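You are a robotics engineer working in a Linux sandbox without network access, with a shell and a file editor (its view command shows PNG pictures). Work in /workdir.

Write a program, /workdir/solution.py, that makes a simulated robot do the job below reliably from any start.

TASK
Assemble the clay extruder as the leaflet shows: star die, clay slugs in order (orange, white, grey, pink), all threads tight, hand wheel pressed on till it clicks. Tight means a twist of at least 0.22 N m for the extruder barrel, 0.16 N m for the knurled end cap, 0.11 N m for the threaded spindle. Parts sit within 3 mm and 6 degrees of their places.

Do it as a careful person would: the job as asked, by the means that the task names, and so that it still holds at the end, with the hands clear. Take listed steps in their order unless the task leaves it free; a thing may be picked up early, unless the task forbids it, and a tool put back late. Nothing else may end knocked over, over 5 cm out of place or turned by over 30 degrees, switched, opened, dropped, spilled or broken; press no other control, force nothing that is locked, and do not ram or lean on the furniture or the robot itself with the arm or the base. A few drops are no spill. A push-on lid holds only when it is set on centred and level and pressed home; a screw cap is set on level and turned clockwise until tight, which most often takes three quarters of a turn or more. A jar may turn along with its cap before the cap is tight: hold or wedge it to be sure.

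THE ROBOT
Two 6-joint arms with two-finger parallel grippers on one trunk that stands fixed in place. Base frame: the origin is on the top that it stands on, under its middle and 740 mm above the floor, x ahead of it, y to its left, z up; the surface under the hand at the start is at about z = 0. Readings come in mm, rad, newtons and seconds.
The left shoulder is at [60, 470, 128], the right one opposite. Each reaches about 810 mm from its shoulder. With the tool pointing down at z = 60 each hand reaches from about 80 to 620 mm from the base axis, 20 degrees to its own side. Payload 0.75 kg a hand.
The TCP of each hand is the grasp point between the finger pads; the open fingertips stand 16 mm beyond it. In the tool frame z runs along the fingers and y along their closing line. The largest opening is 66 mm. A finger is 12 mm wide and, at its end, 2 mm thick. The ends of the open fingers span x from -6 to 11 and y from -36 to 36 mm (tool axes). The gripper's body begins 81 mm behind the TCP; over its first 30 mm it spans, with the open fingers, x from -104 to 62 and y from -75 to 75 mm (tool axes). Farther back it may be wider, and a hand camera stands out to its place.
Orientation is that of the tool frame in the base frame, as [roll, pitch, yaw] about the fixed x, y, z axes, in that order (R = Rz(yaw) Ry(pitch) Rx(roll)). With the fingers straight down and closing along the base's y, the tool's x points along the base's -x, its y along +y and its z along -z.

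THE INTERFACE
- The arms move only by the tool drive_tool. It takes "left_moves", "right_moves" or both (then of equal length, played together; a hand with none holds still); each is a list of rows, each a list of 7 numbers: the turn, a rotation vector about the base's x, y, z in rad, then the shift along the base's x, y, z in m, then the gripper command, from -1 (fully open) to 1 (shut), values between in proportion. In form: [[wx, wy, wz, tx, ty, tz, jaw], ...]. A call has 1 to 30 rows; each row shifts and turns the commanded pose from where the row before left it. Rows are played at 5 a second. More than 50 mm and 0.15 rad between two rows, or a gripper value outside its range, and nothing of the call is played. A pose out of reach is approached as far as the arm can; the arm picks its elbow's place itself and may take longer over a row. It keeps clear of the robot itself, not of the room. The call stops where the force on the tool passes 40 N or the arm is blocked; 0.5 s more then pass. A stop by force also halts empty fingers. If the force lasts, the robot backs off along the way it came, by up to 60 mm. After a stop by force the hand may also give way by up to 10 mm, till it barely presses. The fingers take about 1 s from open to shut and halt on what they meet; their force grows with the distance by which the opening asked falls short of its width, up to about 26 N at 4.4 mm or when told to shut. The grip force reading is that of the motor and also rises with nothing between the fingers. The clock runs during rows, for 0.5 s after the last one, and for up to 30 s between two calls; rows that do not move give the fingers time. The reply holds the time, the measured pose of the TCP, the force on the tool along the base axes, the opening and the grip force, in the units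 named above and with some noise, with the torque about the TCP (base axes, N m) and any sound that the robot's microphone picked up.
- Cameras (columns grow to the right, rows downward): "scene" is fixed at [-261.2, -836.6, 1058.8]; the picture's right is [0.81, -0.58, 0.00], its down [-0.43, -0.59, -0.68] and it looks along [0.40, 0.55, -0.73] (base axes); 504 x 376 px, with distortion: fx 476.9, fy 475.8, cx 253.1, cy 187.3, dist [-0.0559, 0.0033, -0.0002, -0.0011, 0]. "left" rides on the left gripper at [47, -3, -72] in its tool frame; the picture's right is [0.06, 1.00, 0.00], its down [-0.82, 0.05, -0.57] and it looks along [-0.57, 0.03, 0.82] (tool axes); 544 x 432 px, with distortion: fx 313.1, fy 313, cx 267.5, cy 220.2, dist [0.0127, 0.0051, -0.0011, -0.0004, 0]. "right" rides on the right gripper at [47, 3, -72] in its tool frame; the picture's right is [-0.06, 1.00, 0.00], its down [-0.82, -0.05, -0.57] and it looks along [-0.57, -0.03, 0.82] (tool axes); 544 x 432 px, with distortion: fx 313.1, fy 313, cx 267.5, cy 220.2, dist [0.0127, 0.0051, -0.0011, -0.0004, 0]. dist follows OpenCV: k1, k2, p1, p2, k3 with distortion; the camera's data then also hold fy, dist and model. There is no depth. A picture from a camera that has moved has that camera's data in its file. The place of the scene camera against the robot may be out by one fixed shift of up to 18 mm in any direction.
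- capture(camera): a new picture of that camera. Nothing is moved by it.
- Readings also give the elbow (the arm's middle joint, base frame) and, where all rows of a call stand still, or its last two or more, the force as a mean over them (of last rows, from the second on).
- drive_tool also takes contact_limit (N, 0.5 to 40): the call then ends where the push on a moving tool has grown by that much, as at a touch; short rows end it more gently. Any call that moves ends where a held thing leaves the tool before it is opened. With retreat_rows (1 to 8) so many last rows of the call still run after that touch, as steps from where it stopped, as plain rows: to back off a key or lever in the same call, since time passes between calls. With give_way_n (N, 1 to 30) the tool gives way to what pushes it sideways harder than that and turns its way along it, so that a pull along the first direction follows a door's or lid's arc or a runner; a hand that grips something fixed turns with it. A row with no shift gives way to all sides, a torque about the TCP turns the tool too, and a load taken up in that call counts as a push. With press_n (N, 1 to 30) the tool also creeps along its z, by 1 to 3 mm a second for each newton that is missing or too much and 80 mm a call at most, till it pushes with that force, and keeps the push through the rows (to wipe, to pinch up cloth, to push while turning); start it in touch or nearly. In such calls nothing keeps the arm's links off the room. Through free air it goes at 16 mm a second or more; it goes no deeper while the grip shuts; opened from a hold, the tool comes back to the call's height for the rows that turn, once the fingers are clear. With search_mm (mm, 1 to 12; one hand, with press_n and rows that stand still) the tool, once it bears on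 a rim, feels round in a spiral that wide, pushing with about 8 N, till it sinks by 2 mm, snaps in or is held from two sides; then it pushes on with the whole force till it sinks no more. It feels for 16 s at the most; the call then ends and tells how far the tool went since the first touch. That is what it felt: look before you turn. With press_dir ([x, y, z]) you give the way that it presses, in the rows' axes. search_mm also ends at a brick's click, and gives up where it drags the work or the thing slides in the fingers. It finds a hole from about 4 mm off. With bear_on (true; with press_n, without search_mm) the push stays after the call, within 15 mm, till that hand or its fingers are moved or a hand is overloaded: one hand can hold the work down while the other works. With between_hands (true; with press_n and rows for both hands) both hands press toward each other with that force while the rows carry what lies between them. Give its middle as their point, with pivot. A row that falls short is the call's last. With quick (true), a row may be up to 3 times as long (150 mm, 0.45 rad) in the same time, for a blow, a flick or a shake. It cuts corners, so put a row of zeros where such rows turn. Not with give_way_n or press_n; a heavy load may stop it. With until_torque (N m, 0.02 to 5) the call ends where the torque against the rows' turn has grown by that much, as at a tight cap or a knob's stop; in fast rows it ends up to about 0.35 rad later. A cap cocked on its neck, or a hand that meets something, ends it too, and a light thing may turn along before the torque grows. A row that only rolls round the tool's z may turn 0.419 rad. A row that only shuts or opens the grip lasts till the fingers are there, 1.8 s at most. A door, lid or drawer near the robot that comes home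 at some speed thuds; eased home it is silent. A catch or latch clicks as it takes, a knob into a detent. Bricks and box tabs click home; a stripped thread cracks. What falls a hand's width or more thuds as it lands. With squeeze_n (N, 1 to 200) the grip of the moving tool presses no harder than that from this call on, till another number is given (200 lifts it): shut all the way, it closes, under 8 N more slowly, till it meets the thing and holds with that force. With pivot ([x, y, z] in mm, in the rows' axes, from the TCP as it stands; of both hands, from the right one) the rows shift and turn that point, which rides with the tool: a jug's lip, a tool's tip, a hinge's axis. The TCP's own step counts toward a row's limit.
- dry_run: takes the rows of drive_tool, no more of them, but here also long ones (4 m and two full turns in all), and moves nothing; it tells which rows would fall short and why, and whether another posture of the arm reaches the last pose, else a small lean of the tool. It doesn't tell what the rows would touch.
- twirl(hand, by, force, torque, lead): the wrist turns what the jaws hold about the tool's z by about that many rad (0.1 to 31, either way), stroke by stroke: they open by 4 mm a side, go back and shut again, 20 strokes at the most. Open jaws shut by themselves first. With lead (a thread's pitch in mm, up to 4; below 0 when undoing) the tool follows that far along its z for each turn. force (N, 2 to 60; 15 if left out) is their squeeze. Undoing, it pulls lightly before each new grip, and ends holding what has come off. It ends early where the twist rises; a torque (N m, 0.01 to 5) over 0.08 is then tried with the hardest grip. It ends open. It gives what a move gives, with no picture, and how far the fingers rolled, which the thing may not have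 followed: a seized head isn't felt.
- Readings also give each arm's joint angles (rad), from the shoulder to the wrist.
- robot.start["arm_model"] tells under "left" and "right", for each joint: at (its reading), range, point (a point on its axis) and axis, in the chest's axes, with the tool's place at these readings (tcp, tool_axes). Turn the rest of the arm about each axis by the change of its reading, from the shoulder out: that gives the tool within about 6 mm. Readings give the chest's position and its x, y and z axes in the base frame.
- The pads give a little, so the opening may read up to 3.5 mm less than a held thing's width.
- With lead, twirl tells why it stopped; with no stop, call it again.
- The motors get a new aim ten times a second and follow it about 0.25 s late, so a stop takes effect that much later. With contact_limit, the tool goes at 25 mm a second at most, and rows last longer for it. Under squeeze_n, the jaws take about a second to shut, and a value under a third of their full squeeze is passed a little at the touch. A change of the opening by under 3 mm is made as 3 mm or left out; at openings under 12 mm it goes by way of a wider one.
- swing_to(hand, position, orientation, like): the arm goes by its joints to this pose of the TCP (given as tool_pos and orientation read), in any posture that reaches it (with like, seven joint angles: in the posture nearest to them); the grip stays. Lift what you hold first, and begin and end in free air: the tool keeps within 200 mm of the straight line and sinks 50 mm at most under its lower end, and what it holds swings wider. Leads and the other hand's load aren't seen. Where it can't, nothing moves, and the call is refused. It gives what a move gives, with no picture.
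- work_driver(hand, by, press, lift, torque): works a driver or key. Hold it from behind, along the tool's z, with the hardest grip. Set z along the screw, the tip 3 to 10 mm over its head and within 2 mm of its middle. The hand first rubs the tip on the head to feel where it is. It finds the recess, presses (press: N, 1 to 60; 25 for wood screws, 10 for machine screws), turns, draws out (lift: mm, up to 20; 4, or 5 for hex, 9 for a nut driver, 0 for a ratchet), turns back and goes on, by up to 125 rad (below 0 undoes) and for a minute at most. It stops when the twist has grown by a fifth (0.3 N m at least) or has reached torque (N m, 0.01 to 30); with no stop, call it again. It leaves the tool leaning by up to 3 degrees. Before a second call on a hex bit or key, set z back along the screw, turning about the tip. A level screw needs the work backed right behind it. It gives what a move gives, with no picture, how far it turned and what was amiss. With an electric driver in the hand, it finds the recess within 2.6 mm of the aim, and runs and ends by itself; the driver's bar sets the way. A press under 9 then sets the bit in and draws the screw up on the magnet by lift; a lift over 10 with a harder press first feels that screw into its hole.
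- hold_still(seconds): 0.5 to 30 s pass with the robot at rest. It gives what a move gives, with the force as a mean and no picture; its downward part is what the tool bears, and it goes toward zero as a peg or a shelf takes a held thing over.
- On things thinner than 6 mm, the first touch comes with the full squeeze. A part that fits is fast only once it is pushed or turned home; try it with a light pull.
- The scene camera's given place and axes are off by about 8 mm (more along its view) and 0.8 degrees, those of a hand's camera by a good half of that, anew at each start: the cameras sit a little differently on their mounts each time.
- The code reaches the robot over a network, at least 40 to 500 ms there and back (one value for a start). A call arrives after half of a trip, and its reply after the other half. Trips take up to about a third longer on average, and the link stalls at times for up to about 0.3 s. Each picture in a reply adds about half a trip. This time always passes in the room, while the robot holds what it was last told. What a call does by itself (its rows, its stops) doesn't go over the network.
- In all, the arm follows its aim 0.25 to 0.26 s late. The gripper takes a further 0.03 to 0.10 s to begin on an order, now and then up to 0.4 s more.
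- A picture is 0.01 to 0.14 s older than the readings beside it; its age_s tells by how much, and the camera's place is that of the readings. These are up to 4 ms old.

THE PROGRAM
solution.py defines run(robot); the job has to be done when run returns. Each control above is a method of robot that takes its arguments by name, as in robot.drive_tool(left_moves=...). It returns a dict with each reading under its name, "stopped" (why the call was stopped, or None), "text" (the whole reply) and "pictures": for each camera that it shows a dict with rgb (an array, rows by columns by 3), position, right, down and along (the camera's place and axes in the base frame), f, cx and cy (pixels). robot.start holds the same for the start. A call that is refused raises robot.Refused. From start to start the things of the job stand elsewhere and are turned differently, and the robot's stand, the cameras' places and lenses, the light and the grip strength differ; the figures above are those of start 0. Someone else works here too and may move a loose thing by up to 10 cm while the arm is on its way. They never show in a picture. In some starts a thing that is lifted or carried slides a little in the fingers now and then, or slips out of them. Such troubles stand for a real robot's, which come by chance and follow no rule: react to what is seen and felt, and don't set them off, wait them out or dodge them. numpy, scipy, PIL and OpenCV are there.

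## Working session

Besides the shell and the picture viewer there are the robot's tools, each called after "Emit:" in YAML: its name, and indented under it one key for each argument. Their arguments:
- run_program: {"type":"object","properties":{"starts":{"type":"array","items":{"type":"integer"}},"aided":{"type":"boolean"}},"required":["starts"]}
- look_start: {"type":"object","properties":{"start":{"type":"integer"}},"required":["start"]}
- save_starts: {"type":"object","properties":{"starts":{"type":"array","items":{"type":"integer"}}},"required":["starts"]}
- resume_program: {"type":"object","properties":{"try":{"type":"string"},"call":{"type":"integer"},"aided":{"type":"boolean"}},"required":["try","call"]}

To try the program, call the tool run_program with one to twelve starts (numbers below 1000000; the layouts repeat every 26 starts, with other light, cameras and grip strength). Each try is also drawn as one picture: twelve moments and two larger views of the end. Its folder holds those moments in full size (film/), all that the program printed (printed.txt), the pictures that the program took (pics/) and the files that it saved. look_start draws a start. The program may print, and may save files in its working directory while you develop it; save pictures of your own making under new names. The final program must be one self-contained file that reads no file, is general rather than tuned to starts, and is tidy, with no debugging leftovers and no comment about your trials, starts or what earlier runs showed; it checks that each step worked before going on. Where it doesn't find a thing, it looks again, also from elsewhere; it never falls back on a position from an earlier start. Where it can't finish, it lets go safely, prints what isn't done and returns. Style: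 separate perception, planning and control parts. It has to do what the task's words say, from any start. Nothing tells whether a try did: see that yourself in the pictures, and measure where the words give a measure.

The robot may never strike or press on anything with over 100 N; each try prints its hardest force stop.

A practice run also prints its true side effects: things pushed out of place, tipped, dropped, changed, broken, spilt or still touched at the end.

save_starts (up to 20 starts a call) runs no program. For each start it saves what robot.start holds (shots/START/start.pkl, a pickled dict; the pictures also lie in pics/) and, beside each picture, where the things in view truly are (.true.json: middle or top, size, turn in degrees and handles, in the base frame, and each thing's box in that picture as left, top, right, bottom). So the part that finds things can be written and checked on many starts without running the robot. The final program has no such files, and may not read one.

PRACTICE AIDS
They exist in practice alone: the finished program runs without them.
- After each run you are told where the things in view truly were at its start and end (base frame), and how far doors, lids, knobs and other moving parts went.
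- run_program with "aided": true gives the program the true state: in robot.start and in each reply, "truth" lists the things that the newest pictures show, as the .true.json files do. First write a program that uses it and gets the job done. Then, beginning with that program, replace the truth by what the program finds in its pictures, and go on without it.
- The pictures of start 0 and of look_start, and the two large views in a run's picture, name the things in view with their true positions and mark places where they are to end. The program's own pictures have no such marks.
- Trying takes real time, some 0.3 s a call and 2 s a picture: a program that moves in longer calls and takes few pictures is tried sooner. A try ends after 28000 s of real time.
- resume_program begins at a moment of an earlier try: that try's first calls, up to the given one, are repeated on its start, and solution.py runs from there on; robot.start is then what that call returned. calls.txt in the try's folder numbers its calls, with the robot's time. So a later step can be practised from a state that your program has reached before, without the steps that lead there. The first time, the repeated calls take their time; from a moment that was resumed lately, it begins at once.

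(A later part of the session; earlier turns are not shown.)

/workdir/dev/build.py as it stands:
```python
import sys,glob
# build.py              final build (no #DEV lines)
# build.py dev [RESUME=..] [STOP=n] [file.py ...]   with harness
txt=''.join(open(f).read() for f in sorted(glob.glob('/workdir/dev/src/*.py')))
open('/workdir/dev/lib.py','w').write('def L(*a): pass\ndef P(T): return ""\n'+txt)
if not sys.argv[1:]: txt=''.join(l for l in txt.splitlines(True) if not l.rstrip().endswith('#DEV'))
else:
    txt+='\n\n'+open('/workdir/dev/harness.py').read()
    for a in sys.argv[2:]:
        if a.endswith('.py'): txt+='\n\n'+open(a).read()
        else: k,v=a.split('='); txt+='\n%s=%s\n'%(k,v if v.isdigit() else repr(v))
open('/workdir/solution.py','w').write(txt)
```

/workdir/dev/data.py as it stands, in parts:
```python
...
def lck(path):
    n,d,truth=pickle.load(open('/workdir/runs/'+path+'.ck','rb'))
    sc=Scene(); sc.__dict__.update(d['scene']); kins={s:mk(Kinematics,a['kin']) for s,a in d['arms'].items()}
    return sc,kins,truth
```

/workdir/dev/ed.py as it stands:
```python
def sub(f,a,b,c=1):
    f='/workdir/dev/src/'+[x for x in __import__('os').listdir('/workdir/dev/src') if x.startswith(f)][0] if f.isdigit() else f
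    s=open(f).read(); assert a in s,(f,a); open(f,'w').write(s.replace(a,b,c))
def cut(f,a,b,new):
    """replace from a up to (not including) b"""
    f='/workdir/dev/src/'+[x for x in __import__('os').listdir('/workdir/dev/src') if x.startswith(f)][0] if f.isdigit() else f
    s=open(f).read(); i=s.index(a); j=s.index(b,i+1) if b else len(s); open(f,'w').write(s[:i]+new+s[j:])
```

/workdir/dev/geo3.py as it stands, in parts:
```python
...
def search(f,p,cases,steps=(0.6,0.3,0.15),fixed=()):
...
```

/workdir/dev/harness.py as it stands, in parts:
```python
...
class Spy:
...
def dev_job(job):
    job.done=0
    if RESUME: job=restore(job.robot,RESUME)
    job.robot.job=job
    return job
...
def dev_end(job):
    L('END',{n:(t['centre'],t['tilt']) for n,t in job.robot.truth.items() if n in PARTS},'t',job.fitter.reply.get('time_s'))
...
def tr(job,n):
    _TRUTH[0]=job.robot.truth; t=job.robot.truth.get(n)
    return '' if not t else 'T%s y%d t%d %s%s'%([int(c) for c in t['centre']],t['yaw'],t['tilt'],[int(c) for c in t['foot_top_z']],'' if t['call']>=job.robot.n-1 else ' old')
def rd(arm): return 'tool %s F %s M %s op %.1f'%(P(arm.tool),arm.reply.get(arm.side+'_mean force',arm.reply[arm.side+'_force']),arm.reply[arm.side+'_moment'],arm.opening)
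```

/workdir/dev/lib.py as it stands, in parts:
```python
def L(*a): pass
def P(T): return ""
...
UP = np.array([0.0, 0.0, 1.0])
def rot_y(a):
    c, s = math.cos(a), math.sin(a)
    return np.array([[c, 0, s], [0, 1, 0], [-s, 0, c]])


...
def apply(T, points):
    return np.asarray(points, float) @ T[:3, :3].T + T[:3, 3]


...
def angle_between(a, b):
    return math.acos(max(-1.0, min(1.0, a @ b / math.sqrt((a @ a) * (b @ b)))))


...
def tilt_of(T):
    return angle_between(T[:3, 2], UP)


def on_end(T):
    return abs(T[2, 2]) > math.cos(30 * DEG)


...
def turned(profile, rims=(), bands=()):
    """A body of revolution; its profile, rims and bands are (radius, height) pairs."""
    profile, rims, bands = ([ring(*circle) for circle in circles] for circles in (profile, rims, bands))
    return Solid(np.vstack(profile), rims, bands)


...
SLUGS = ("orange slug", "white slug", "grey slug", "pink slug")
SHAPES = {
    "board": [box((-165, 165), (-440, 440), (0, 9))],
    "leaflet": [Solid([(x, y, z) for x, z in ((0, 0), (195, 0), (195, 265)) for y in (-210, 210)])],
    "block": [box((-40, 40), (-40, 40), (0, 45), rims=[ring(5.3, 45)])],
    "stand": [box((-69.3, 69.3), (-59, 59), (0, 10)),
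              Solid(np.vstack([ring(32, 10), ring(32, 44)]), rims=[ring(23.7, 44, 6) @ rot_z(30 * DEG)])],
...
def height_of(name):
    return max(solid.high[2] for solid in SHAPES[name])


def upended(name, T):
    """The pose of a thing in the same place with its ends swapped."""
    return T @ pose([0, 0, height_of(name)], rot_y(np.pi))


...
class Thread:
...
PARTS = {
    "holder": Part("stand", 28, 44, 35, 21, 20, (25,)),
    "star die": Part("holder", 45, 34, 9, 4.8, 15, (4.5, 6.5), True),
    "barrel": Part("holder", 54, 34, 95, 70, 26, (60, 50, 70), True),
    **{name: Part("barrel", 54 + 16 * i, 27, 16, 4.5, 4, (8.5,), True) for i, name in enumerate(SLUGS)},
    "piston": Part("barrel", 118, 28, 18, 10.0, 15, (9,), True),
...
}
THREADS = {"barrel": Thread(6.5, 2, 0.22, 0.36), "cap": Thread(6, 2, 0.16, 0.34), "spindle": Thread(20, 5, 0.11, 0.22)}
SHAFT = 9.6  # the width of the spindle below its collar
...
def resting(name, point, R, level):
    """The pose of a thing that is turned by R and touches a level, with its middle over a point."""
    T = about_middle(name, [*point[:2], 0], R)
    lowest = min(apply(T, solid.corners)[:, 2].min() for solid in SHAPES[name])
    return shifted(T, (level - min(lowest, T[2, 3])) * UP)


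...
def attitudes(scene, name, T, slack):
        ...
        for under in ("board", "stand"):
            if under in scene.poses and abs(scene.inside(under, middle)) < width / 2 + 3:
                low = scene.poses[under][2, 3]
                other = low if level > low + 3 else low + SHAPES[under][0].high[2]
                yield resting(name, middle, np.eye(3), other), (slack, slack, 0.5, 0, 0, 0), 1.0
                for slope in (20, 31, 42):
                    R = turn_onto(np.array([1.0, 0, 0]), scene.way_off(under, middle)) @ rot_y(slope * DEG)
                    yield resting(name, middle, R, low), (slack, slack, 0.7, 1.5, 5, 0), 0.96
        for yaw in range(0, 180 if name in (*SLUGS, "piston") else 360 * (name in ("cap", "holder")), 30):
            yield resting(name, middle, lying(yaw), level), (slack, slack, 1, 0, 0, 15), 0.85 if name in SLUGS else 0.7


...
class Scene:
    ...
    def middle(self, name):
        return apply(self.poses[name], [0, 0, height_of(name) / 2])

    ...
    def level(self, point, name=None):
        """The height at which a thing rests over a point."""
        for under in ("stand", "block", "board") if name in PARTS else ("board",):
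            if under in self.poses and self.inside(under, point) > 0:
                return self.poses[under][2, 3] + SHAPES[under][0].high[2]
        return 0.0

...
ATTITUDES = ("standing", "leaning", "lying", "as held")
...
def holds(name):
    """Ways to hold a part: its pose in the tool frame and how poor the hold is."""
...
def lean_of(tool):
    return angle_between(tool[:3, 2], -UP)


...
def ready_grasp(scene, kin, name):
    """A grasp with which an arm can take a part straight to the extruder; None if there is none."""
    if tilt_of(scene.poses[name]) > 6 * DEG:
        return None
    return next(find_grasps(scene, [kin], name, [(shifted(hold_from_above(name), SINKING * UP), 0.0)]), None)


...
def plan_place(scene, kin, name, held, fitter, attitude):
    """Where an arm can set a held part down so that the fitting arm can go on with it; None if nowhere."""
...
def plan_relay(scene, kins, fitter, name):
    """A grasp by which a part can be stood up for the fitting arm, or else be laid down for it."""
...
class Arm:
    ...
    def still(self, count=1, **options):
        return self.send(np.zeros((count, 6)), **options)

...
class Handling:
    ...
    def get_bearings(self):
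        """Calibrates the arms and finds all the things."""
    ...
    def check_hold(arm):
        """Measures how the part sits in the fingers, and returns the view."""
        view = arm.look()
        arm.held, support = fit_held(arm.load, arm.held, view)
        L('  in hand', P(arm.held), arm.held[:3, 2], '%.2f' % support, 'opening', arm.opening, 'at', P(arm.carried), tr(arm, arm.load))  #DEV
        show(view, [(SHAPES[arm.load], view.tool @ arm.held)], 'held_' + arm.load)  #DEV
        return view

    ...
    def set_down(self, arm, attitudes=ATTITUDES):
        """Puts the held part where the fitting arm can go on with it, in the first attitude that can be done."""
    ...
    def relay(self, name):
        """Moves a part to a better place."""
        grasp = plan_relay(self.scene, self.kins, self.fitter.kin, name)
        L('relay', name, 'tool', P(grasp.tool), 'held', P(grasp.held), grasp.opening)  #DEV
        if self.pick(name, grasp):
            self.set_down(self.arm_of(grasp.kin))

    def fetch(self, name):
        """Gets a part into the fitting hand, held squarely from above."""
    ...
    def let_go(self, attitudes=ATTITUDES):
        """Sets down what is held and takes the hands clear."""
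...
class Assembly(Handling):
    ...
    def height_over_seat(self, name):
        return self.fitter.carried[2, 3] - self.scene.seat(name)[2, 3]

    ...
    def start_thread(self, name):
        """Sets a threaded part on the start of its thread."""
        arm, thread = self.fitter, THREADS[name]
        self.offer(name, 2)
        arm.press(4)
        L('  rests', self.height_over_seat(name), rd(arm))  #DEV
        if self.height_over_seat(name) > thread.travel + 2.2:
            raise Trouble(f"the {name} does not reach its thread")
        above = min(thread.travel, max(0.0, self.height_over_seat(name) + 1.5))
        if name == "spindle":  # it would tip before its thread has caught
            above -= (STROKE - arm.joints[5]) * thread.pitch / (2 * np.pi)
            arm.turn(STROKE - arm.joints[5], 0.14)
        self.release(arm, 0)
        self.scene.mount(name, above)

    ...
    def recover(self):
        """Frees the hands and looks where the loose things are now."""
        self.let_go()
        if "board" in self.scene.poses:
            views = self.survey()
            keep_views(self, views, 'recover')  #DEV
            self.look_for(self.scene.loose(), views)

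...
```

Emit:
resume_program:
  try: "049_start29"
  call: 172
  aided: true

```text
start 29: the program ran to its end; ended at 649 s after 126 calls; force stops 0; side effects: gun barrel is still touched; picture: runs/050_start29/film.png
truly, at the start (base frame, mm): cast extruder stand middle [351.0, 0.0, 31.0], turned -90.0 degrees; six-sided die holder middle [291.0, 160.0, 27.0], turned -90.0 degrees; star die middle [235.0, 294.0, 14.0], turned 85.0 degrees; orange clay slug middle [297.0, -108.0, 17.0], turned -175.0 degrees; white clay slug middle [221.0, -77.0, 17.0], turned 49.0 degrees; grey clay slug middle [208.0, -262.0, 17.0], turned -169.0 degrees; pink clay slug middle [371.0, -130.0, 17.0], turned 77.0 degrees; extruder piston middle [327.0, -287.0, 18.0], turned 103.0 degrees; extruder barrel middle [439.0, 104.0, 26.0], turned 8.0 degrees; knurled end cap middle [452.0, 5.0, 21.0], turned 93.0 degrees; threaded spindle middle [379.0, -306.0, 20.0], turned -92.0 degrees; hand wheel middle [448.0, 221.0, 19.0], turned -113.0 degrees; extruder ware board middle [371.0, 0.0, 5.0], turned -90.0 degrees; spindle block middle [441.0, -270.0, 32.0], turned -90.0 degrees; square die middle [291.0, 325.0, 14.0], turned -90.0 degrees; clay extruder leaflet middle [644.0, 0.0, 133.0], turned -90.0 degrees
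truly, at the end (base frame, mm): cast extruder stand middle [319.0, -162.0, 31.0], turned -92.0 degrees; six-sided die holder middle [318.0, -162.0, 55.0], turned -152.0 degrees; star die middle [319.0, -161.0, 59.0], turned 28.0 degrees; orange clay slug middle [150.0, -178.0, 8.0], turned -160.0 degrees; white clay slug middle [221.0, -78.0, 17.0], turned 49.0 degrees; grey clay slug middle [208.0, -264.0, 17.0], turned -169.0 degrees; pink clay slug middle [171.0, -18.0, 8.0], turned 104.0 degrees; extruder piston middle [327.0, -288.0, 18.0], turned 103.0 degrees; extruder barrel middle [317.0, -161.0, 130.0], turned -120.0 degrees; knurled end cap middle [452.0, 4.0, 21.0], turned 93.0 degrees; threaded spindle middle [378.0, -307.0, 20.0], turned -89.0 degrees; hand wheel middle [448.0, 220.0, 19.0], turned -113.0 degrees; spindle block middle [441.0, -271.0, 32.0], turned -90.0 degrees; extruder ware board middle [371.0, -1.0, 5.0], turned -90.0 degrees; square die middle [291.0, 324.0, 14.0], turned -90.0 degrees; clay extruder leaflet middle [644.0, 0.0, 133.0], turned -90.0 degrees
```

```bash
cd /workdir/runs/050_start29; grep -A200 "^==" log.txt | grep -v "settle\|fits\|lowered\|aim holder" | cut -c1-330 | grep -v "^$" | sed 's/ yaw [-0-9.]*//g; s/M \[[^]]*\]//' | head -60
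```

```text
== (0, 0) pressed [-2.1  0.4 -9. ] over -1.0 tilt 0.6 tool [ 318.4 -162.4  146.8] tilt 0.7 F [-0.17, 0.52, 4.56]  op 32.7 T[319, -161, 110] y-118 t180 [63, 158] T[319, -162, 55] y-152 t0 [37, 72] 426.2
== (0, 0) searched [ -1.7   0.6 -10. ] over -2.0 tilt 0.2 tool [ 318.4 -162.   145.9] tilt 0.3 F [0.06, -0.22, 4.75]  op 32.7 T[319, -160, 111] y-121 t180 [63, 158] T[319, -161, 55] y-152 t0 [37, 72] 443.4
  in hand [ 1.6 -0.5 84.2] tilt 0.6 [-0.01  0.01 -1.  ] 0.64 opening 32.7 at [ 317.4 -163.    61.7] tilt 0.3 T[319, -160, 111] y-121 t180 [63, 158]
== (0, 0) seen [-1.2  0.6 -9.3] over -1.3 tilt 0.3 tool [ 318.4 -162.   145.9] tilt 0.3 F [0.06, -0.22, 4.75]  op 32.7 T[319, -160, 111] y-121 t180 [63, 158] T[319, -161, 55] y-152 t0 [37, 72] 443.4
  in hand [ 1.6 -0.4 84. ] tilt 0.5 [-0.01  0.01 -1.  ] 0.64 opening 32.7 at [ 286.8 -127.8  100.5] tilt 0.3 T[288, -126, 149] y-119 t180 [101, 197]
  in hand [ 1.5 -0.4 83.9] tilt 0.4 [-0.    0.01 -1.  ] 0.66 opening 32.7 at [ 315.  -161.4   83. ] tilt 0.2 T[317, -159, 131] y-120 t180 [84, 179]
== (2.5, 0) pressed [ 2.1 -0.2 -9.2] over -0.9 tilt 0.2 tool [ 316.8 -164.4  146. ] tilt 0.6 F [-0.02, 0.37, 4.7]  op 32.7 T[318, -163, 110] y-120 t180 [63, 158] T[318, -162, 55] y-152 t0 [37, 72] 473.5
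== (2.5, 0) searched [ 2.3 -2.1 -9.9] over -1.6 tilt 0.5 tool [ 318.  -165.   145.3] tilt 0.2 F [-0.04, -0.48, 4.71]  op 32.7 T[319, -163, 111] y-121 t179 [63, 158] T[319, -162, 55] y-152 t0 [37, 72] 490.7
  in hand [-0.2 -0.1 83.1] tilt 0.9 [ 0.02  0.   -1.  ] 0.65 opening 32.7 at [ 317.9 -165.1   62.2] tilt 0.7 T[319, -163, 111] y-121 t179 [63, 158]
== (2.5, 0) seen [ 0.6 -1.8 -9. ] over -0.8 tilt 0.7 tool [ 318.  -165.   145.3] tilt 0.2 F [-0.04, -0.48, 4.71]  op 32.7 T[319, -163, 111] y-121 t179 [63, 158] T[319, -162, 55] y-152 t0 [37, 72] 490.7
  in hand [-0.2 -0.  83. ] tilt 0.9 [ 0.02  0.   -1.  ] 0.69 opening 32.7 at [ 287.5 -127.    99.7] tilt 0.4 T[289, -125, 148] y-120 t179 [100, 196]
  in hand [-0.2 -0.1 83. ] tilt 0.9 [ 0.02  0.   -1.  ] 0.61 opening 32.7 at [ 314.8 -159.    83. ] tilt 0.3 T[316, -157, 131] y-120 t180 [84, 179]
== (0, 2.5) pressed [-0.2  1.  -9. ] over -0.9 tilt 0.3 tool [ 317.  -163.1  145.1] tilt 0.7 F [-0.12, -0.16, 5.31]  op 32.7 T[317, -162, 110] y-120 t180 [63, 158] T[318, -162, 55] y-152 t0 [37, 72] 508.2
== (0, 2.5) searched [  0.5  -0.5 -10. ] over -1.9 tilt 0.2 tool [ 317.4 -164.   144.1] tilt 1.0 F [0.23, -0.25, 4.86]  op 32.7 T[318, -163, 111] y-120 t179 [63, 158] T[319, -162, 55] y-152 t0 [37, 72] 525.4
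  in hand [-0.4 -0.2 82.3] tilt 1.1 [ 0.02  0.   -1.  ] 0.63 opening 32.7 at [ 317.1 -165.    61.8] tilt 0.4 T[318, -162, 111] y-120 t179 [63, 158]
== (0, 2.5) seen [ 0.2 -0.7 -9.3] over -1.2 tilt 0.4 tool [ 317.4 -164.   144.1] tilt 1.0 F [0.23, -0.25, 4.86]  op 32.7 T[318, -162, 111] y-120 t179 [63, 158] T[319, -162, 55] y-152 t0 [37, 72] 525.4
  in hand [-0.3 -0.2 82.1] tilt 1.1 [ 0.02  0.   -1.  ] 0.64 opening 32.7 at [ 286.6 -126.5  101.1] tilt 0.4 T[288, -124, 150] y-120 t179 [102, 198]
set down barrel standing [ 150. -100.    0.] tilt 0.0 [150.3 -98.9  82.1] tilt 1.1
  in hand [-0.4 -0.4 82. ] tilt 1.2 [ 0.02  0.01 -1.  ] 0.53 opening 32.7 at [151.2 -98.8  31.2] tilt 0.6 T[152, -97, 80] y-90 t179 [32, 128]
hover barrel right [151.6 -97.3 141.7] tilt 0.2 seen [149.1 -98.8  -0.6] tilt 0.0 moved [-0.65  0.22 -0.57] q 0.67 T[151, -96, 50] y-89 t180 [3, 98] old
  gripped 32.7 25.1 held [ 1.2 -0.6 86.9] tilt 0.1 T[150, -97, 48] y-89 t180 [0, 95]
  in hand [ 1.1 -0.3 86.6] tilt 0.2 [ 0.  0. -1.] 0.56 opening 32.7 at [ 148.7 -101.8   38.6] tilt 0.7 T[150, -99, 88] y-89 t180 [40, 135]
  in hand [ 1.1 -0.4 86.7] tilt 0.3 [ 0.  0. -1.] 0.65 opening 32.7 at [ 288.7 -129.4   99.4] tilt 0.3 T[290, -127, 148] y-120 t180 [100, 195]
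  in hand [ 1.1 -0.3 86.6] tilt 0.2 [ 0.  0. -1.] 0.62 opening 32.7 at [ 320.2 -158.7   83.1] tilt 0.3 T[322, -156, 131] y-120 t180 [84, 179]
== (-3, 0) pressed [-3.3 -0.3 -0.2] over 7.9 tilt 0.3 tool [ 320.5 -161.1  157.5] tilt 0.5 F [-0.42, -0.73, 5.77]  op 32.7 T[321, -159, 119] y-120 t179 [71, 167] T[319, -161, 55] y-152 t1 [37, 72] 573.2
  #268 drive_tool {'search_mm': 4, 'press_n': 4, 'press_dir': [0, 0, -1]} STOPPED stopped in row 2 (right hand): it sank and bears again, or is held from two sides; the commanded pose is now the measured one
== (-3, 0) searched [-1.6 -0.4 -8.9] over -0.8 tilt 0.7 tool [ 320.1 -161.1  148.8] tilt 0.7 F [-0.6, -0.6, 3.76]  op 32.7 T[320, -160, 111] y-120 t179 [63, 158] T[319, -161, 55] y-152 t0 [37, 72] 578.7
  in hand [ 0.8 -0.4 86.7] tilt 0.3 [ 0.  0. -1.] 0.64 opening 32.7 at [ 319.  -162.6   62.1] tilt 0.6 T[320, -160, 111] y-120 t179 [63, 158]
== (-3, 0) seen [-2.  -0.5 -9. ] over -0.9 tilt 0.6 tool [ 320.1 -161.1  148.8] tilt 0.7 F [-0.6, -0.6, 3.76]  op 32.7 T[320, -160, 111] y-120 t179 [63, 158] T[319, -161, 55] y-152 t0 [37, 72] 578.7
  in hand [ 1.5 -0.3 86.6] tilt 0.3 [-0.  0. -1.] 0.66 opening 32.7 at [ 287.6 -129.1  100.4] tilt 0.3 T[289, -127, 149] y-120 t180 [101, 196]
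  in hand [ 1.6 -0.3 86.6] tilt 0.4 [-0.01  0.   -1.  ] 0.64 opening 32.7 at [ 320.  -164.6   82.4] tilt 0.3 T[321, -162, 131] y-120 t180 [83, 178]
== (0, -3.5) pressed [-0.9 -3.9 -0.3] over 7.9 tilt 0.4 tool [ 321.6 -165.6  157.5] tilt 0.8 F [-0.38, -0.06, 5.54]  op 32.7 T[322, -164, 119] y-120 t180 [72, 167] T[319, -162, 55] y-152 t0 [37, 72] 599.4
  #282 drive_tool {'search_mm': 4, 'press_n': 4, 'press_dir': [0, 0, -1]} STOPPED stopped in row 2 (right hand): it sank and bears again, or is held from two sides; the commanded pose is now the measured one
== (0, -3.5) searched [-1.   2.4 -9.2] over -1.0 tilt 0.1 tool [ 317.5 -160.5  148.6] tilt 0.4 F [-0.13, -0.05, 4.35]  op 32.7 T[318, -160, 111] y-120 t178 [63, 159] T[318, -162, 55] y-152 t1 [37, 73] 612.3
  in hand [ 4.1 -1.4 85.8] tilt 2.4 [-0.04  0.02 -1.  ] 0.69 opening 32.7 at [ 315.8 -163.8   62.7] tilt 1.9 T[318, -160, 111] y-120 t178 [63, 159]
== (0, -3.5) seen [ 1.5  1.3 -8.5] over -0.3 tilt 1.9 tool [ 317.5 -160.5  148.6] tilt 0.4 F [-0.13, -0.05, 4.35]  op 32.7 T[318, -160, 111] y-120 t178 [63, 159] T[318, -161, 55] y-152 t1 [37, 73] 612.3
  in hand [ 3.9 -1.3 85.8] tilt 2.3 [-0.04  0.02 -1.  ] 0.64 opening 32.7 at [ 289.3 -127.1   99.8] tilt 0.3 T[291, -125, 148] y-120 t179 [101, 196]
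  in hand [ 3.9 -1.3 85.8] tilt 2.2 [-0.03  0.02 -1.  ] 0.63 opening 32.7 at [ 316.1 -162.4   84.4] tilt 0.5 T[317, -160, 133] y-120 t179 [85, 180]
== (1.8, 0) pressed [ 1.9 -0.7 -9.1] over -0.9 tilt 0.1 tool [ 316.8 -165.3  147.9] tilt 2.3 F [0.36, 1.25, 4.6]  op 32.7 T[318, -163, 110] y-120 t179 [63, 158] T[318, -162, 55] y-152 t0 [37, 72] 629.7
== (1.8, 0) searched [ 2.2 -1.5 -9.7] over -1.6 tilt 0.5 tool [ 316.8 -165.2  147.3] tilt 2.0 F [0.01, -0.28, 4.69]  op 32.7 T[318, -163, 111] y-121 t178 [63, 159] T[319, -162, 55] y-152 t0 [37, 72] 646.9
  in hand [ 1.8 -0.6 84.9] tilt 0.7 [-0.01  0.01 -1.  ] 0.64 opening 32.7 at [ 317.5 -164.4   62.4] tilt 1.4 T[318, -163, 111] y-121 t178 [63, 159]
== (1.8, 0) seen [ 0.  -0.9 -8.9] over -0.6 tilt 1.4 tool [ 316.8 -165.2  147.3] tilt 2.0 F [0.01, -0.28, 4.69]  op 32.7 T[318, -163, 111] y-121 t178 [63, 159] T[319, -162, 55] y-152 t0 [37, 72] 646.9
```

```bash
cd /workdir/runs; python3 - <<'E'
import re,glob,numpy as np
from collections import defaultdict
R=defaultdict(list)
for d in sorted(glob.glob('04[0-9]_*')):
    for l in open(d+'/log.txt'):
        if l.startswith('  aim'):
            base=l.split()[1]; z=float(re.search(r'moved \[([^\]]*)\]',l).group(1).split()[2])
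        if l.startswith('  rests'):
            r=float(l.split()[1]); R[base].append((r,r-z))
for b,x in R.items():
    x=np.array([v for v in x if v[0]>3]); print(b,'\n',np.round(np.sort(x[:,0]),1),'\n',np.round(np.sort(x[:,1]),1))
E
```

```text
holder 
 [ 4.4  4.6  5.3  5.3  5.4  5.5  5.5  5.5  5.6  5.6  5.6  5.7  5.7  5.7
  5.8  5.8  5.9  6.   6.2  6.2  6.2  6.2  6.3  6.3  6.4  6.6  6.7  6.8
  6.9  7.5  7.7 10.7] 
 [ 4.3  4.8  6.1  6.1  6.2  6.2  6.2  6.2  6.3  6.3  6.3  6.3  6.4  6.4
  6.4  6.5  6.5  6.5  6.6  6.6  6.7  6.7  6.7  6.9  7.1  7.1  7.1  7.2
  7.8  8.6  8.9 11.2]
barrel 
 [ 3.7  4.   4.1  4.3  4.5  4.5  4.6  4.6  4.7  4.8  4.8  4.9  4.9  4.9
  5.   5.1  5.1  5.2  5.3  5.3  5.3  5.5  5.5  5.5  5.6  5.8 10.2 10.3
 10.3 10.3] 
 [ 3.9  4.1  4.6  4.7  4.7  4.8  4.8  4.8  4.8  4.9  4.9  4.9  4.9  5.
  5.   5.   5.1  5.1  5.2  5.2  5.2  5.2  5.3  5.3  5.4  5.6 10.6 10.6
 10.6 10.9]
cap 
 [18.4 18.5 19.2 19.2 19.3 19.4 19.5 19.5 19.6 19.8 19.8 19.9 20.  20.
 20.  20.  20.  20.  20.1 20.2 20.2 20.2 20.3 20.5 20.5 20.7 20.7] 
 [19.9 20.  20.  20.1 20.3 20.3 20.3 20.4 20.5 20.5 20.6 20.7 20.7 20.7
 20.8 20.8 20.8 20.9 20.9 20.9 21.  21.  21.1 21.2 21.2 21.3 21.3]
```

```bash
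cd /workdir/dev; python3 - <<'E'
from ed import *
sub('90','''        if self.height_over_seat(name) > thread.travel + 2.2:
            raise''','''        if self.height_over_seat(name) > thread.travel + 0.5:  # it may bear on the rim
            arm.still(2, search_mm=4, press_n=4, press_dir=[0, 0, -1])
            self.check_hold(arm)
            L('  SEARCHED', self.height_over_seat(name), rd(arm))  #DEV
        if self.height_over_seat(name) > thread.travel + 0.8:
            raise''')
sub('30','Thread(20, 5,','Thread(20.7, 5,')
E
python3 build.py dev >/dev/null; cat > c2.py <<'E'
from data import *
import lib
for ck in ('049_start29/s02','049_start41/s02','049_start50/s02'):
  for n in ('holder','cap','wheel'):
    sc,kins,truth=lck(ck); fit=kins['right']; K=list(kins.values()); o=[]
    sc.poses[n]=resting(n,sc.middle(n),rot_y(np.pi),sc.level(sc.middle(n),n))
    t0=time.time()
    try:
      for i in range(5):
        if ready_grasp(sc,fit,n): break
        g=plan_relay(sc,K,fit,n); del sc.poses[n]
        for att in ATTITUDES:
            p=plan_place(sc,g.kin,n,g.held,fit,att)
            if p is not None: break
        if att=='leaning': p=resting(n,apply(p,height_of(n)/3*UP),np.eye(3),sc.level(p[:3,3]))
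        sc.poses[n]=p; o.append('%s%d lean%d %s'%('RL'[g.kin.mirror<0],np.degrees(angle_between(g.held[:3,2],-UP))+.5,np.degrees(lean_of(g.tool)),att))
    except Trouble as t: o.append(str(t))
    print(ck,n,o,'%.0fs'%(time.time()-t0))
E
python3 c2.py
```

```text
049_start29/s02 holder ['L145 lean34 lying', 'L55 lean35 standing'] 0s
049_start29/s02 cap ['R145 lean34 lying', 'R55 lean36 standing'] 1s
049_start29/s02 wheel ['L145 lean34 lying', 'L45 lean45 standing'] 1s
049_start41/s02 holder ['L145 lean34 lying', 'L55 lean35 standing'] 0s
049_start41/s02 cap ['R145 lean34 lying', 'R55 lean36 standing'] 2s
049_start41/s02 wheel ['L145 lean34 lying', 'L45 lean46 standing'] 1s
049_start50/s02 holder ['L145 lean34 lying', 'L55 lean35 standing'] 0s
049_start50/s02 cap ['L145 lean34 lying', 'L55 lean35 standing'] 1s
049_start50/s02 wheel ['L145 lean34 lying', 'L78 lean12 leaning'] 1s
```

```bash
cd /workdir/dev; python3 - <<'E'
from ed import *
sub('50','''range(0, 180 if name in (*SLUGS, "piston") else 360 * (name in ("cap", "holder")), 30):''','''range(0, 180 if PARTS[name].either_way_up else 360, 30) if name != "star die" else ():''')
E
cat > q4.py <<'E'
import dataclasses
FLIP={'holder':([turned([(22,18.2),(22,1),(21.2,0)],rims=[(19,0)])],dict(side_holds=(10,))),
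 'cap':([turned([(22.3,23),(22.3,1.5),(21.3,0)],rims=[(6.6,0),(18.95,23)])],dict(side_holds=(11,))),
 'wheel':([turned([(27,19),(27,5.8),(22,2),(5,0)])],dict(side_holds=(11,))),
 'piston':(SHAPES['piston'],dict(either_way_up=False))}
_h=height_of
def run(robot):
    global height_of,attitudes
    robot=Spy(robot); job=dev_job(Assembly(robot)); job.get_bearings(); sc=job.scene
    H={n:_h(n) for n in SHAPES}; height_of=lambda n:H[n]; _att=attitudes
    k=int(abs(robot.start['left_tool_pos'][0])*10)%3
    for n in (['holder','wheel','cap'],['wheel','piston','holder'],['cap','holder','wheel'])[k]:
        S,Pt=SHAPES[n],PARTS[n]
        try:
            SHAPES[n]=FLIP[n][0]; PARTS[n]=dataclasses.replace(Pt,**FLIP[n][1]); holds.cache_clear()
            sc.poses[n]=upended(n,sc.poses[n])
            if n=='piston': attitudes=lambda s,m,T,sl:[(T,(sl,sl,.5,0,0,0),1.0)] if m=='piston' and on_end(T) else _att(s,m,T,sl)
            for i in range(5):
                if tilt_of(sc.poses[n])<.1: break
                job.relay(n)
        except Trouble as t: L('TROUBLE fake',n,t)
        SHAPES[n],PARTS[n]=S,Pt; holds.cache_clear(); attitudes=_att
        def step():
            job.recover(); L('== flipped',n,P(sc.poses[n]) if n in sc.poses else None,sc.poses[n][:3,2] if n in sc.poses else None,tr(job,n))
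            job.fetch(n); L('== fetched',n,tr(job,n)); job.set_down(job.fitter)
        for i in range(2):
            try: step(); break
            except Trouble as t: L('TROUBLE',n,t)
    job.let_go(); dev_end(job)
E
python3 build.py dev q4.py
```

```text
(no output)
```

Emit:
run_program:
  starts: [29,41,50,39]
  aided: true

```text
start 29: the program crashed; ended at 1061 s after 526 calls; force stops 3, the hardest at 55 N; side effects: gun nose is still touched; gun wheel is still touched; picture: runs/051_start29/film.png
truly, at the start (base frame, mm): cast extruder stand middle [351.0, 0.0, 31.0], turned -90.0 degrees; six-sided die holder middle [291.0, 160.0, 27.0], turned -90.0 degrees; star die middle [235.0, 294.0, 14.0], turned 85.0 degrees; orange clay slug middle [297.0, -108.0, 17.0], turned -175.0 degrees; white clay slug middle [221.0, -77.0, 17.0], turned 49.0 degrees; grey clay slug middle [208.0, -262.0, 17.0], turned -169.0 degrees; pink clay slug middle [371.0, -130.0, 17.0], turned 77.0 degrees; extruder piston middle [327.0, -287.0, 18.0], turned 103.0 degrees; extruder barrel middle [439.0, 104.0, 26.0], turned 8.0 degrees; knurled end cap middle [452.0, 5.0, 21.0], turned 93.0 degrees; threaded spindle middle [379.0, -306.0, 20.0], turned -92.0 degrees; hand wheel middle [448.0, 221.0, 19.0], turned -113.0 degrees; extruder ware board middle [371.0, 0.0, 5.0], turned -90.0 degrees; spindle block middle [441.0, -270.0, 32.0], turned -90.0 degrees; square die middle [291.0, 325.0, 14.0], turned -90.0 degrees; clay extruder leaflet middle [644.0, 0.0, 133.0], turned -90.0 degrees
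truly, at the end (base frame, mm): cast extruder stand middle [351.0, 0.0, 31.0], turned -90.0 degrees; six-sided die holder middle [169.0, -169.0, 18.0], turned 30.0 degrees; star die middle [235.0, 294.0, 14.0], turned 85.0 degrees; orange clay slug middle [297.0, -108.0, 17.0], turned -175.0 degrees; white clay slug middle [221.0, -77.0, 17.0], turned 49.0 degrees; grey clay slug middle [208.0, -262.0, 17.0], turned -169.0 degrees; pink clay slug middle [371.0, -130.0, 17.0], turned 77.0 degrees; extruder piston middle [327.0, -287.0, 18.0], turned 103.0 degrees; extruder barrel middle [439.0, 104.0, 26.0], turned 8.0 degrees; knurled end cap middle [271.0, -196.0, 21.0], turned -153.0 degrees; threaded spindle middle [379.0, -306.0, 20.0], turned -92.0 degrees; hand wheel middle [153.0, -173.0, 45.0], turned -151.0 degrees; extruder ware board middle [371.0, 0.0, 5.0], turned -90.0 degrees; spindle block middle [441.0, -270.0, 32.0], turned -90.0 degrees; square die middle [291.0, 325.0, 14.0], turned -90.0 degrees; terracotta pinch bowl middle [666.0, 503.0, 26.0], turned -90.0 degrees
Traceback (most recent call last):
  File "solution.py", line 2412, in run
    job.let_go(); dev_end(job)
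    ~~~~~~~~~~^^
  File "solution.py", line 1942, in let_go
    self.set_down(arm, attitudes)
    ~~~~~~~~~~~~~^^^^^^^^^^^^^^^^
  File "solution.py", line 1904, in set_down
    arm.glide(shifted(place, 10 * UP) @ inverse(arm.held))
    ~~~~~~~~~^^^^^^^^^^^^^^^^^^^^^^^^^^^^^^^^^^^^^^^^^^^^^
  File "solution.py", line 1625, in glide
    return self.follow([self.posture(step) for step in between(self.tool, T, 15.0)], pace, **options)
           ~~~~~~~~~~~^^^^^^^^^^^^^^^^^^^^^^^^^^^^^^^^^^^^^^^^^^^^^^^^^^^^^^^^^^^^^^^^^^^^^^^^^^^^^^^
  File "solution.py", line 1615, in follow
    return self.play(moves + leads, rest, **options)
           ~~~~~~~~~^^^^^^^^^^^^^^^^^^^^^^^^^^^^^^^^
  File "solution.py", line 1595, in play
    return any(self.send(rows[i:i + 30], **options) for i in range(0, len(rows), 30))
  File "solution.py", line 1595, in <genexpr>
    return any(self.send(rows[i:i + 30], **options) for i in range(0, len(rows), 30))
               ~~~~~~~~~^^^^^^^^^^^^^^^^^^^^^^^^^^^
  File "solution.py", line 1571, in send
    raise Trouble(self.reply["stopped"])
<run_path>.Trouble: stopped in row 4 (right hand): the force on the tool passed its limit at 52 N (the readings are from after the stop); the commanded pose is now the measured one

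start 41: the program ran to its end; ended at 671 s after 313 calls; force stops 0; side effects: none; picture: runs/051_start41/film.png
truly, at the start (base frame, mm): cast extruder stand middle [362.0, 61.0, 31.0], turned -1.0 degrees; six-sided die holder middle [291.0, 160.0, 27.0], turned -90.0 degrees; star die middle [224.0, 249.0, 14.0], turned 101.0 degrees; orange clay slug middle [242.0, -70.0, 17.0], turned -5.0 degrees; white clay slug middle [216.0, -314.0, 17.0], turned 26.0 degrees; grey clay slug middle [297.0, -249.0, 17.0], turned -45.0 degrees; pink clay slug middle [344.0, -169.0, 17.0], turned 31.0 degrees; extruder piston middle [350.0, -392.0, 18.0], turned -151.0 degrees; extruder barrel middle [456.0, -80.0, 26.0], turned 177.0 degrees; knurled end cap middle [409.0, -171.0, 21.0], turned -39.0 degrees; threaded spindle middle [379.0, -319.0, 20.0], turned -67.0 degrees; hand wheel middle [408.0, 359.0, 19.0], turned -160.0 degrees; extruder ware board middle [371.0, 0.0, 5.0], turned -90.0 degrees; spindle block middle [441.0, -270.0, 32.0], turned -90.0 degrees; square die middle [291.0, 325.0, 14.0], turned -90.0 degrees; clay extruder leaflet middle [645.0, 28.0, 133.0], turned -90.0 degrees
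truly, at the end (base frame, mm): cast extruder stand middle [362.0, 61.0, 31.0], turned -1.0 degrees; six-sided die holder middle [152.0, -181.0, 18.0], turned -112.0 degrees; star die middle [224.0, 249.0, 14.0], turned 101.0 degrees; orange clay slug middle [242.0, -70.0, 17.0], turned -5.0 degrees; white clay slug middle [216.0, -314.0, 17.0], turned 26.0 degrees; grey clay slug middle [297.0, -249.0, 17.0], turned -45.0 degrees; pink clay slug middle [344.0, -169.0, 17.0], turned 31.0 degrees; extruder piston middle [312.0, -101.0, 18.0], turned 22.0 degrees; extruder barrel middle [435.0, -67.0, 26.0], turned 149.0 degrees; knurled end cap middle [409.0, -171.0, 21.0], turned -39.0 degrees; threaded spindle middle [379.0, -319.0, 20.0], turned -67.0 degrees; hand wheel middle [251.0, -160.0, 19.0], turned 19.0 degrees; square die middle [291.0, 325.0, 14.0], turned -90.0 degrees; spindle block middle [441.0, -270.0, 32.0], turned -90.0 degrees; sealed red paint pot middle [666.0, -427.0, 31.0], turned -78.0 degrees; terracotta pinch bowl middle [666.0, 503.0, 26.0], turned -90.0 degrees

start 50: the program ran to its end; ended at 1321 s after 588 calls; force stops 0; side effects: none; picture: runs/051_start50/film.png
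truly, at the start (base frame, mm): cast extruder stand middle [346.0, -17.0, 31.0], turned -89.0 degrees; six-sided die holder middle [283.0, 142.0, 27.0], turned -89.0 degrees; star die middle [210.0, 92.0, 14.0], turned -101.0 degrees; orange clay slug middle [207.0, -19.0, 17.0], turned -107.0 degrees; white clay slug middle [206.0, -152.0, 17.0], turned 82.0 degrees; grey clay slug middle [248.0, -104.0, 17.0], turned -80.0 degrees; pink clay slug middle [457.0, -111.0, 17.0], turned -149.0 degrees; extruder piston middle [337.0, -301.0, 18.0], turned -147.0 degrees; extruder barrel middle [482.0, 132.0, 26.0], turned -90.0 degrees; knurled end cap middle [473.0, 48.0, 21.0], turned -139.0 degrees; threaded spindle middle [384.0, -409.0, 20.0], turned -18.0 degrees; hand wheel middle [519.0, 270.0, 19.0], turned 46.0 degrees; extruder ware board middle [366.0, -16.0, 5.0], turned -89.0 degrees; square die middle [281.0, 307.0, 14.0], turned -89.0 degrees; spindle block middle [441.0, -285.0, 32.0], turned -89.0 degrees; clay extruder leaflet middle [644.0, 0.0, 133.0], turned -90.0 degrees
truly, at the end (base frame, mm): cast extruder stand middle [346.0, -17.0, 31.0], turned -89.0 degrees; six-sided die holder middle [133.0, -5.0, 18.0], turned 13.0 degrees; star die middle [210.0, 92.0, 14.0], turned -101.0 degrees; orange clay slug middle [207.0, -19.0, 17.0], turned -107.0 degrees; white clay slug middle [206.0, -152.0, 17.0], turned 82.0 degrees; grey clay slug middle [248.0, -104.0, 17.0], turned -80.0 degrees; pink clay slug middle [457.0, -111.0, 17.0], turned -149.0 degrees; extruder piston middle [337.0, -301.0, 18.0], turned -147.0 degrees; extruder barrel middle [473.0, 109.0, 26.0], turned -109.0 degrees; knurled end cap middle [277.0, -238.0, 21.0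], turned -91.0 degrees; threaded spindle middle [384.0, -409.0, 20.0], turned -18.0 degrees; hand wheel middle [137.0, 27.0, 27.0], turned 124.0 degrees; square die middle [281.0, 307.0, 14.0], turned -89.0 degrees; spindle block middle [441.0, -285.0, 32.0], turned -89.0 degrees; sealed red paint pot middle [666.0, -427.0, 31.0], turned -78.0 degrees; terracotta pinch bowl middle [666.0, 503.0, 26.0], turned -90.0 degrees

start 39: the program ran to its end; ended at 1135 s after 592 calls; force stops 0; side effects: none; picture: runs/051_start39/film.png
truly, at the start (base frame, mm): cast extruder stand middle [351.0, -50.0, 31.0], turned -90.0 degrees; six-sided die holder middle [291.0, 110.0, 27.0], turned -90.0 degrees; star die middle [159.0, 7.0, 5.0], turned -93.0 degrees; orange clay slug middle [112.0, -353.0, 8.0], turned -92.0 degrees; white clay slug middle [262.0, -233.0, 17.0], turned -166.0 degrees; grey clay slug middle [185.0, -338.0, 8.0], turned 99.0 degrees; pink clay slug middle [499.0, -116.0, 17.0], turned 25.0 degrees; extruder piston middle [356.0, -323.0, 18.0], turned 25.0 degrees; extruder barrel middle [471.0, -51.0, 26.0], turned -91.0 degrees; knurled end cap middle [433.0, -176.0, 21.0], turned 22.0 degrees; threaded spindle middle [508.0, -288.0, 20.0], turned -103.0 degrees; hand wheel middle [525.0, 223.0, 19.0], turned 22.0 degrees; spindle block middle [441.0, -320.0, 32.0], turned -90.0 degrees; square die middle [291.0, 275.0, 14.0], turned -90.0 degrees; extruder ware board middle [371.0, -50.0, 5.0], turned -90.0 degrees; terracotta pinch bowl middle [666.0, 453.0, 26.0], turned -90.0 degrees
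truly, at the end (base frame, mm):
```

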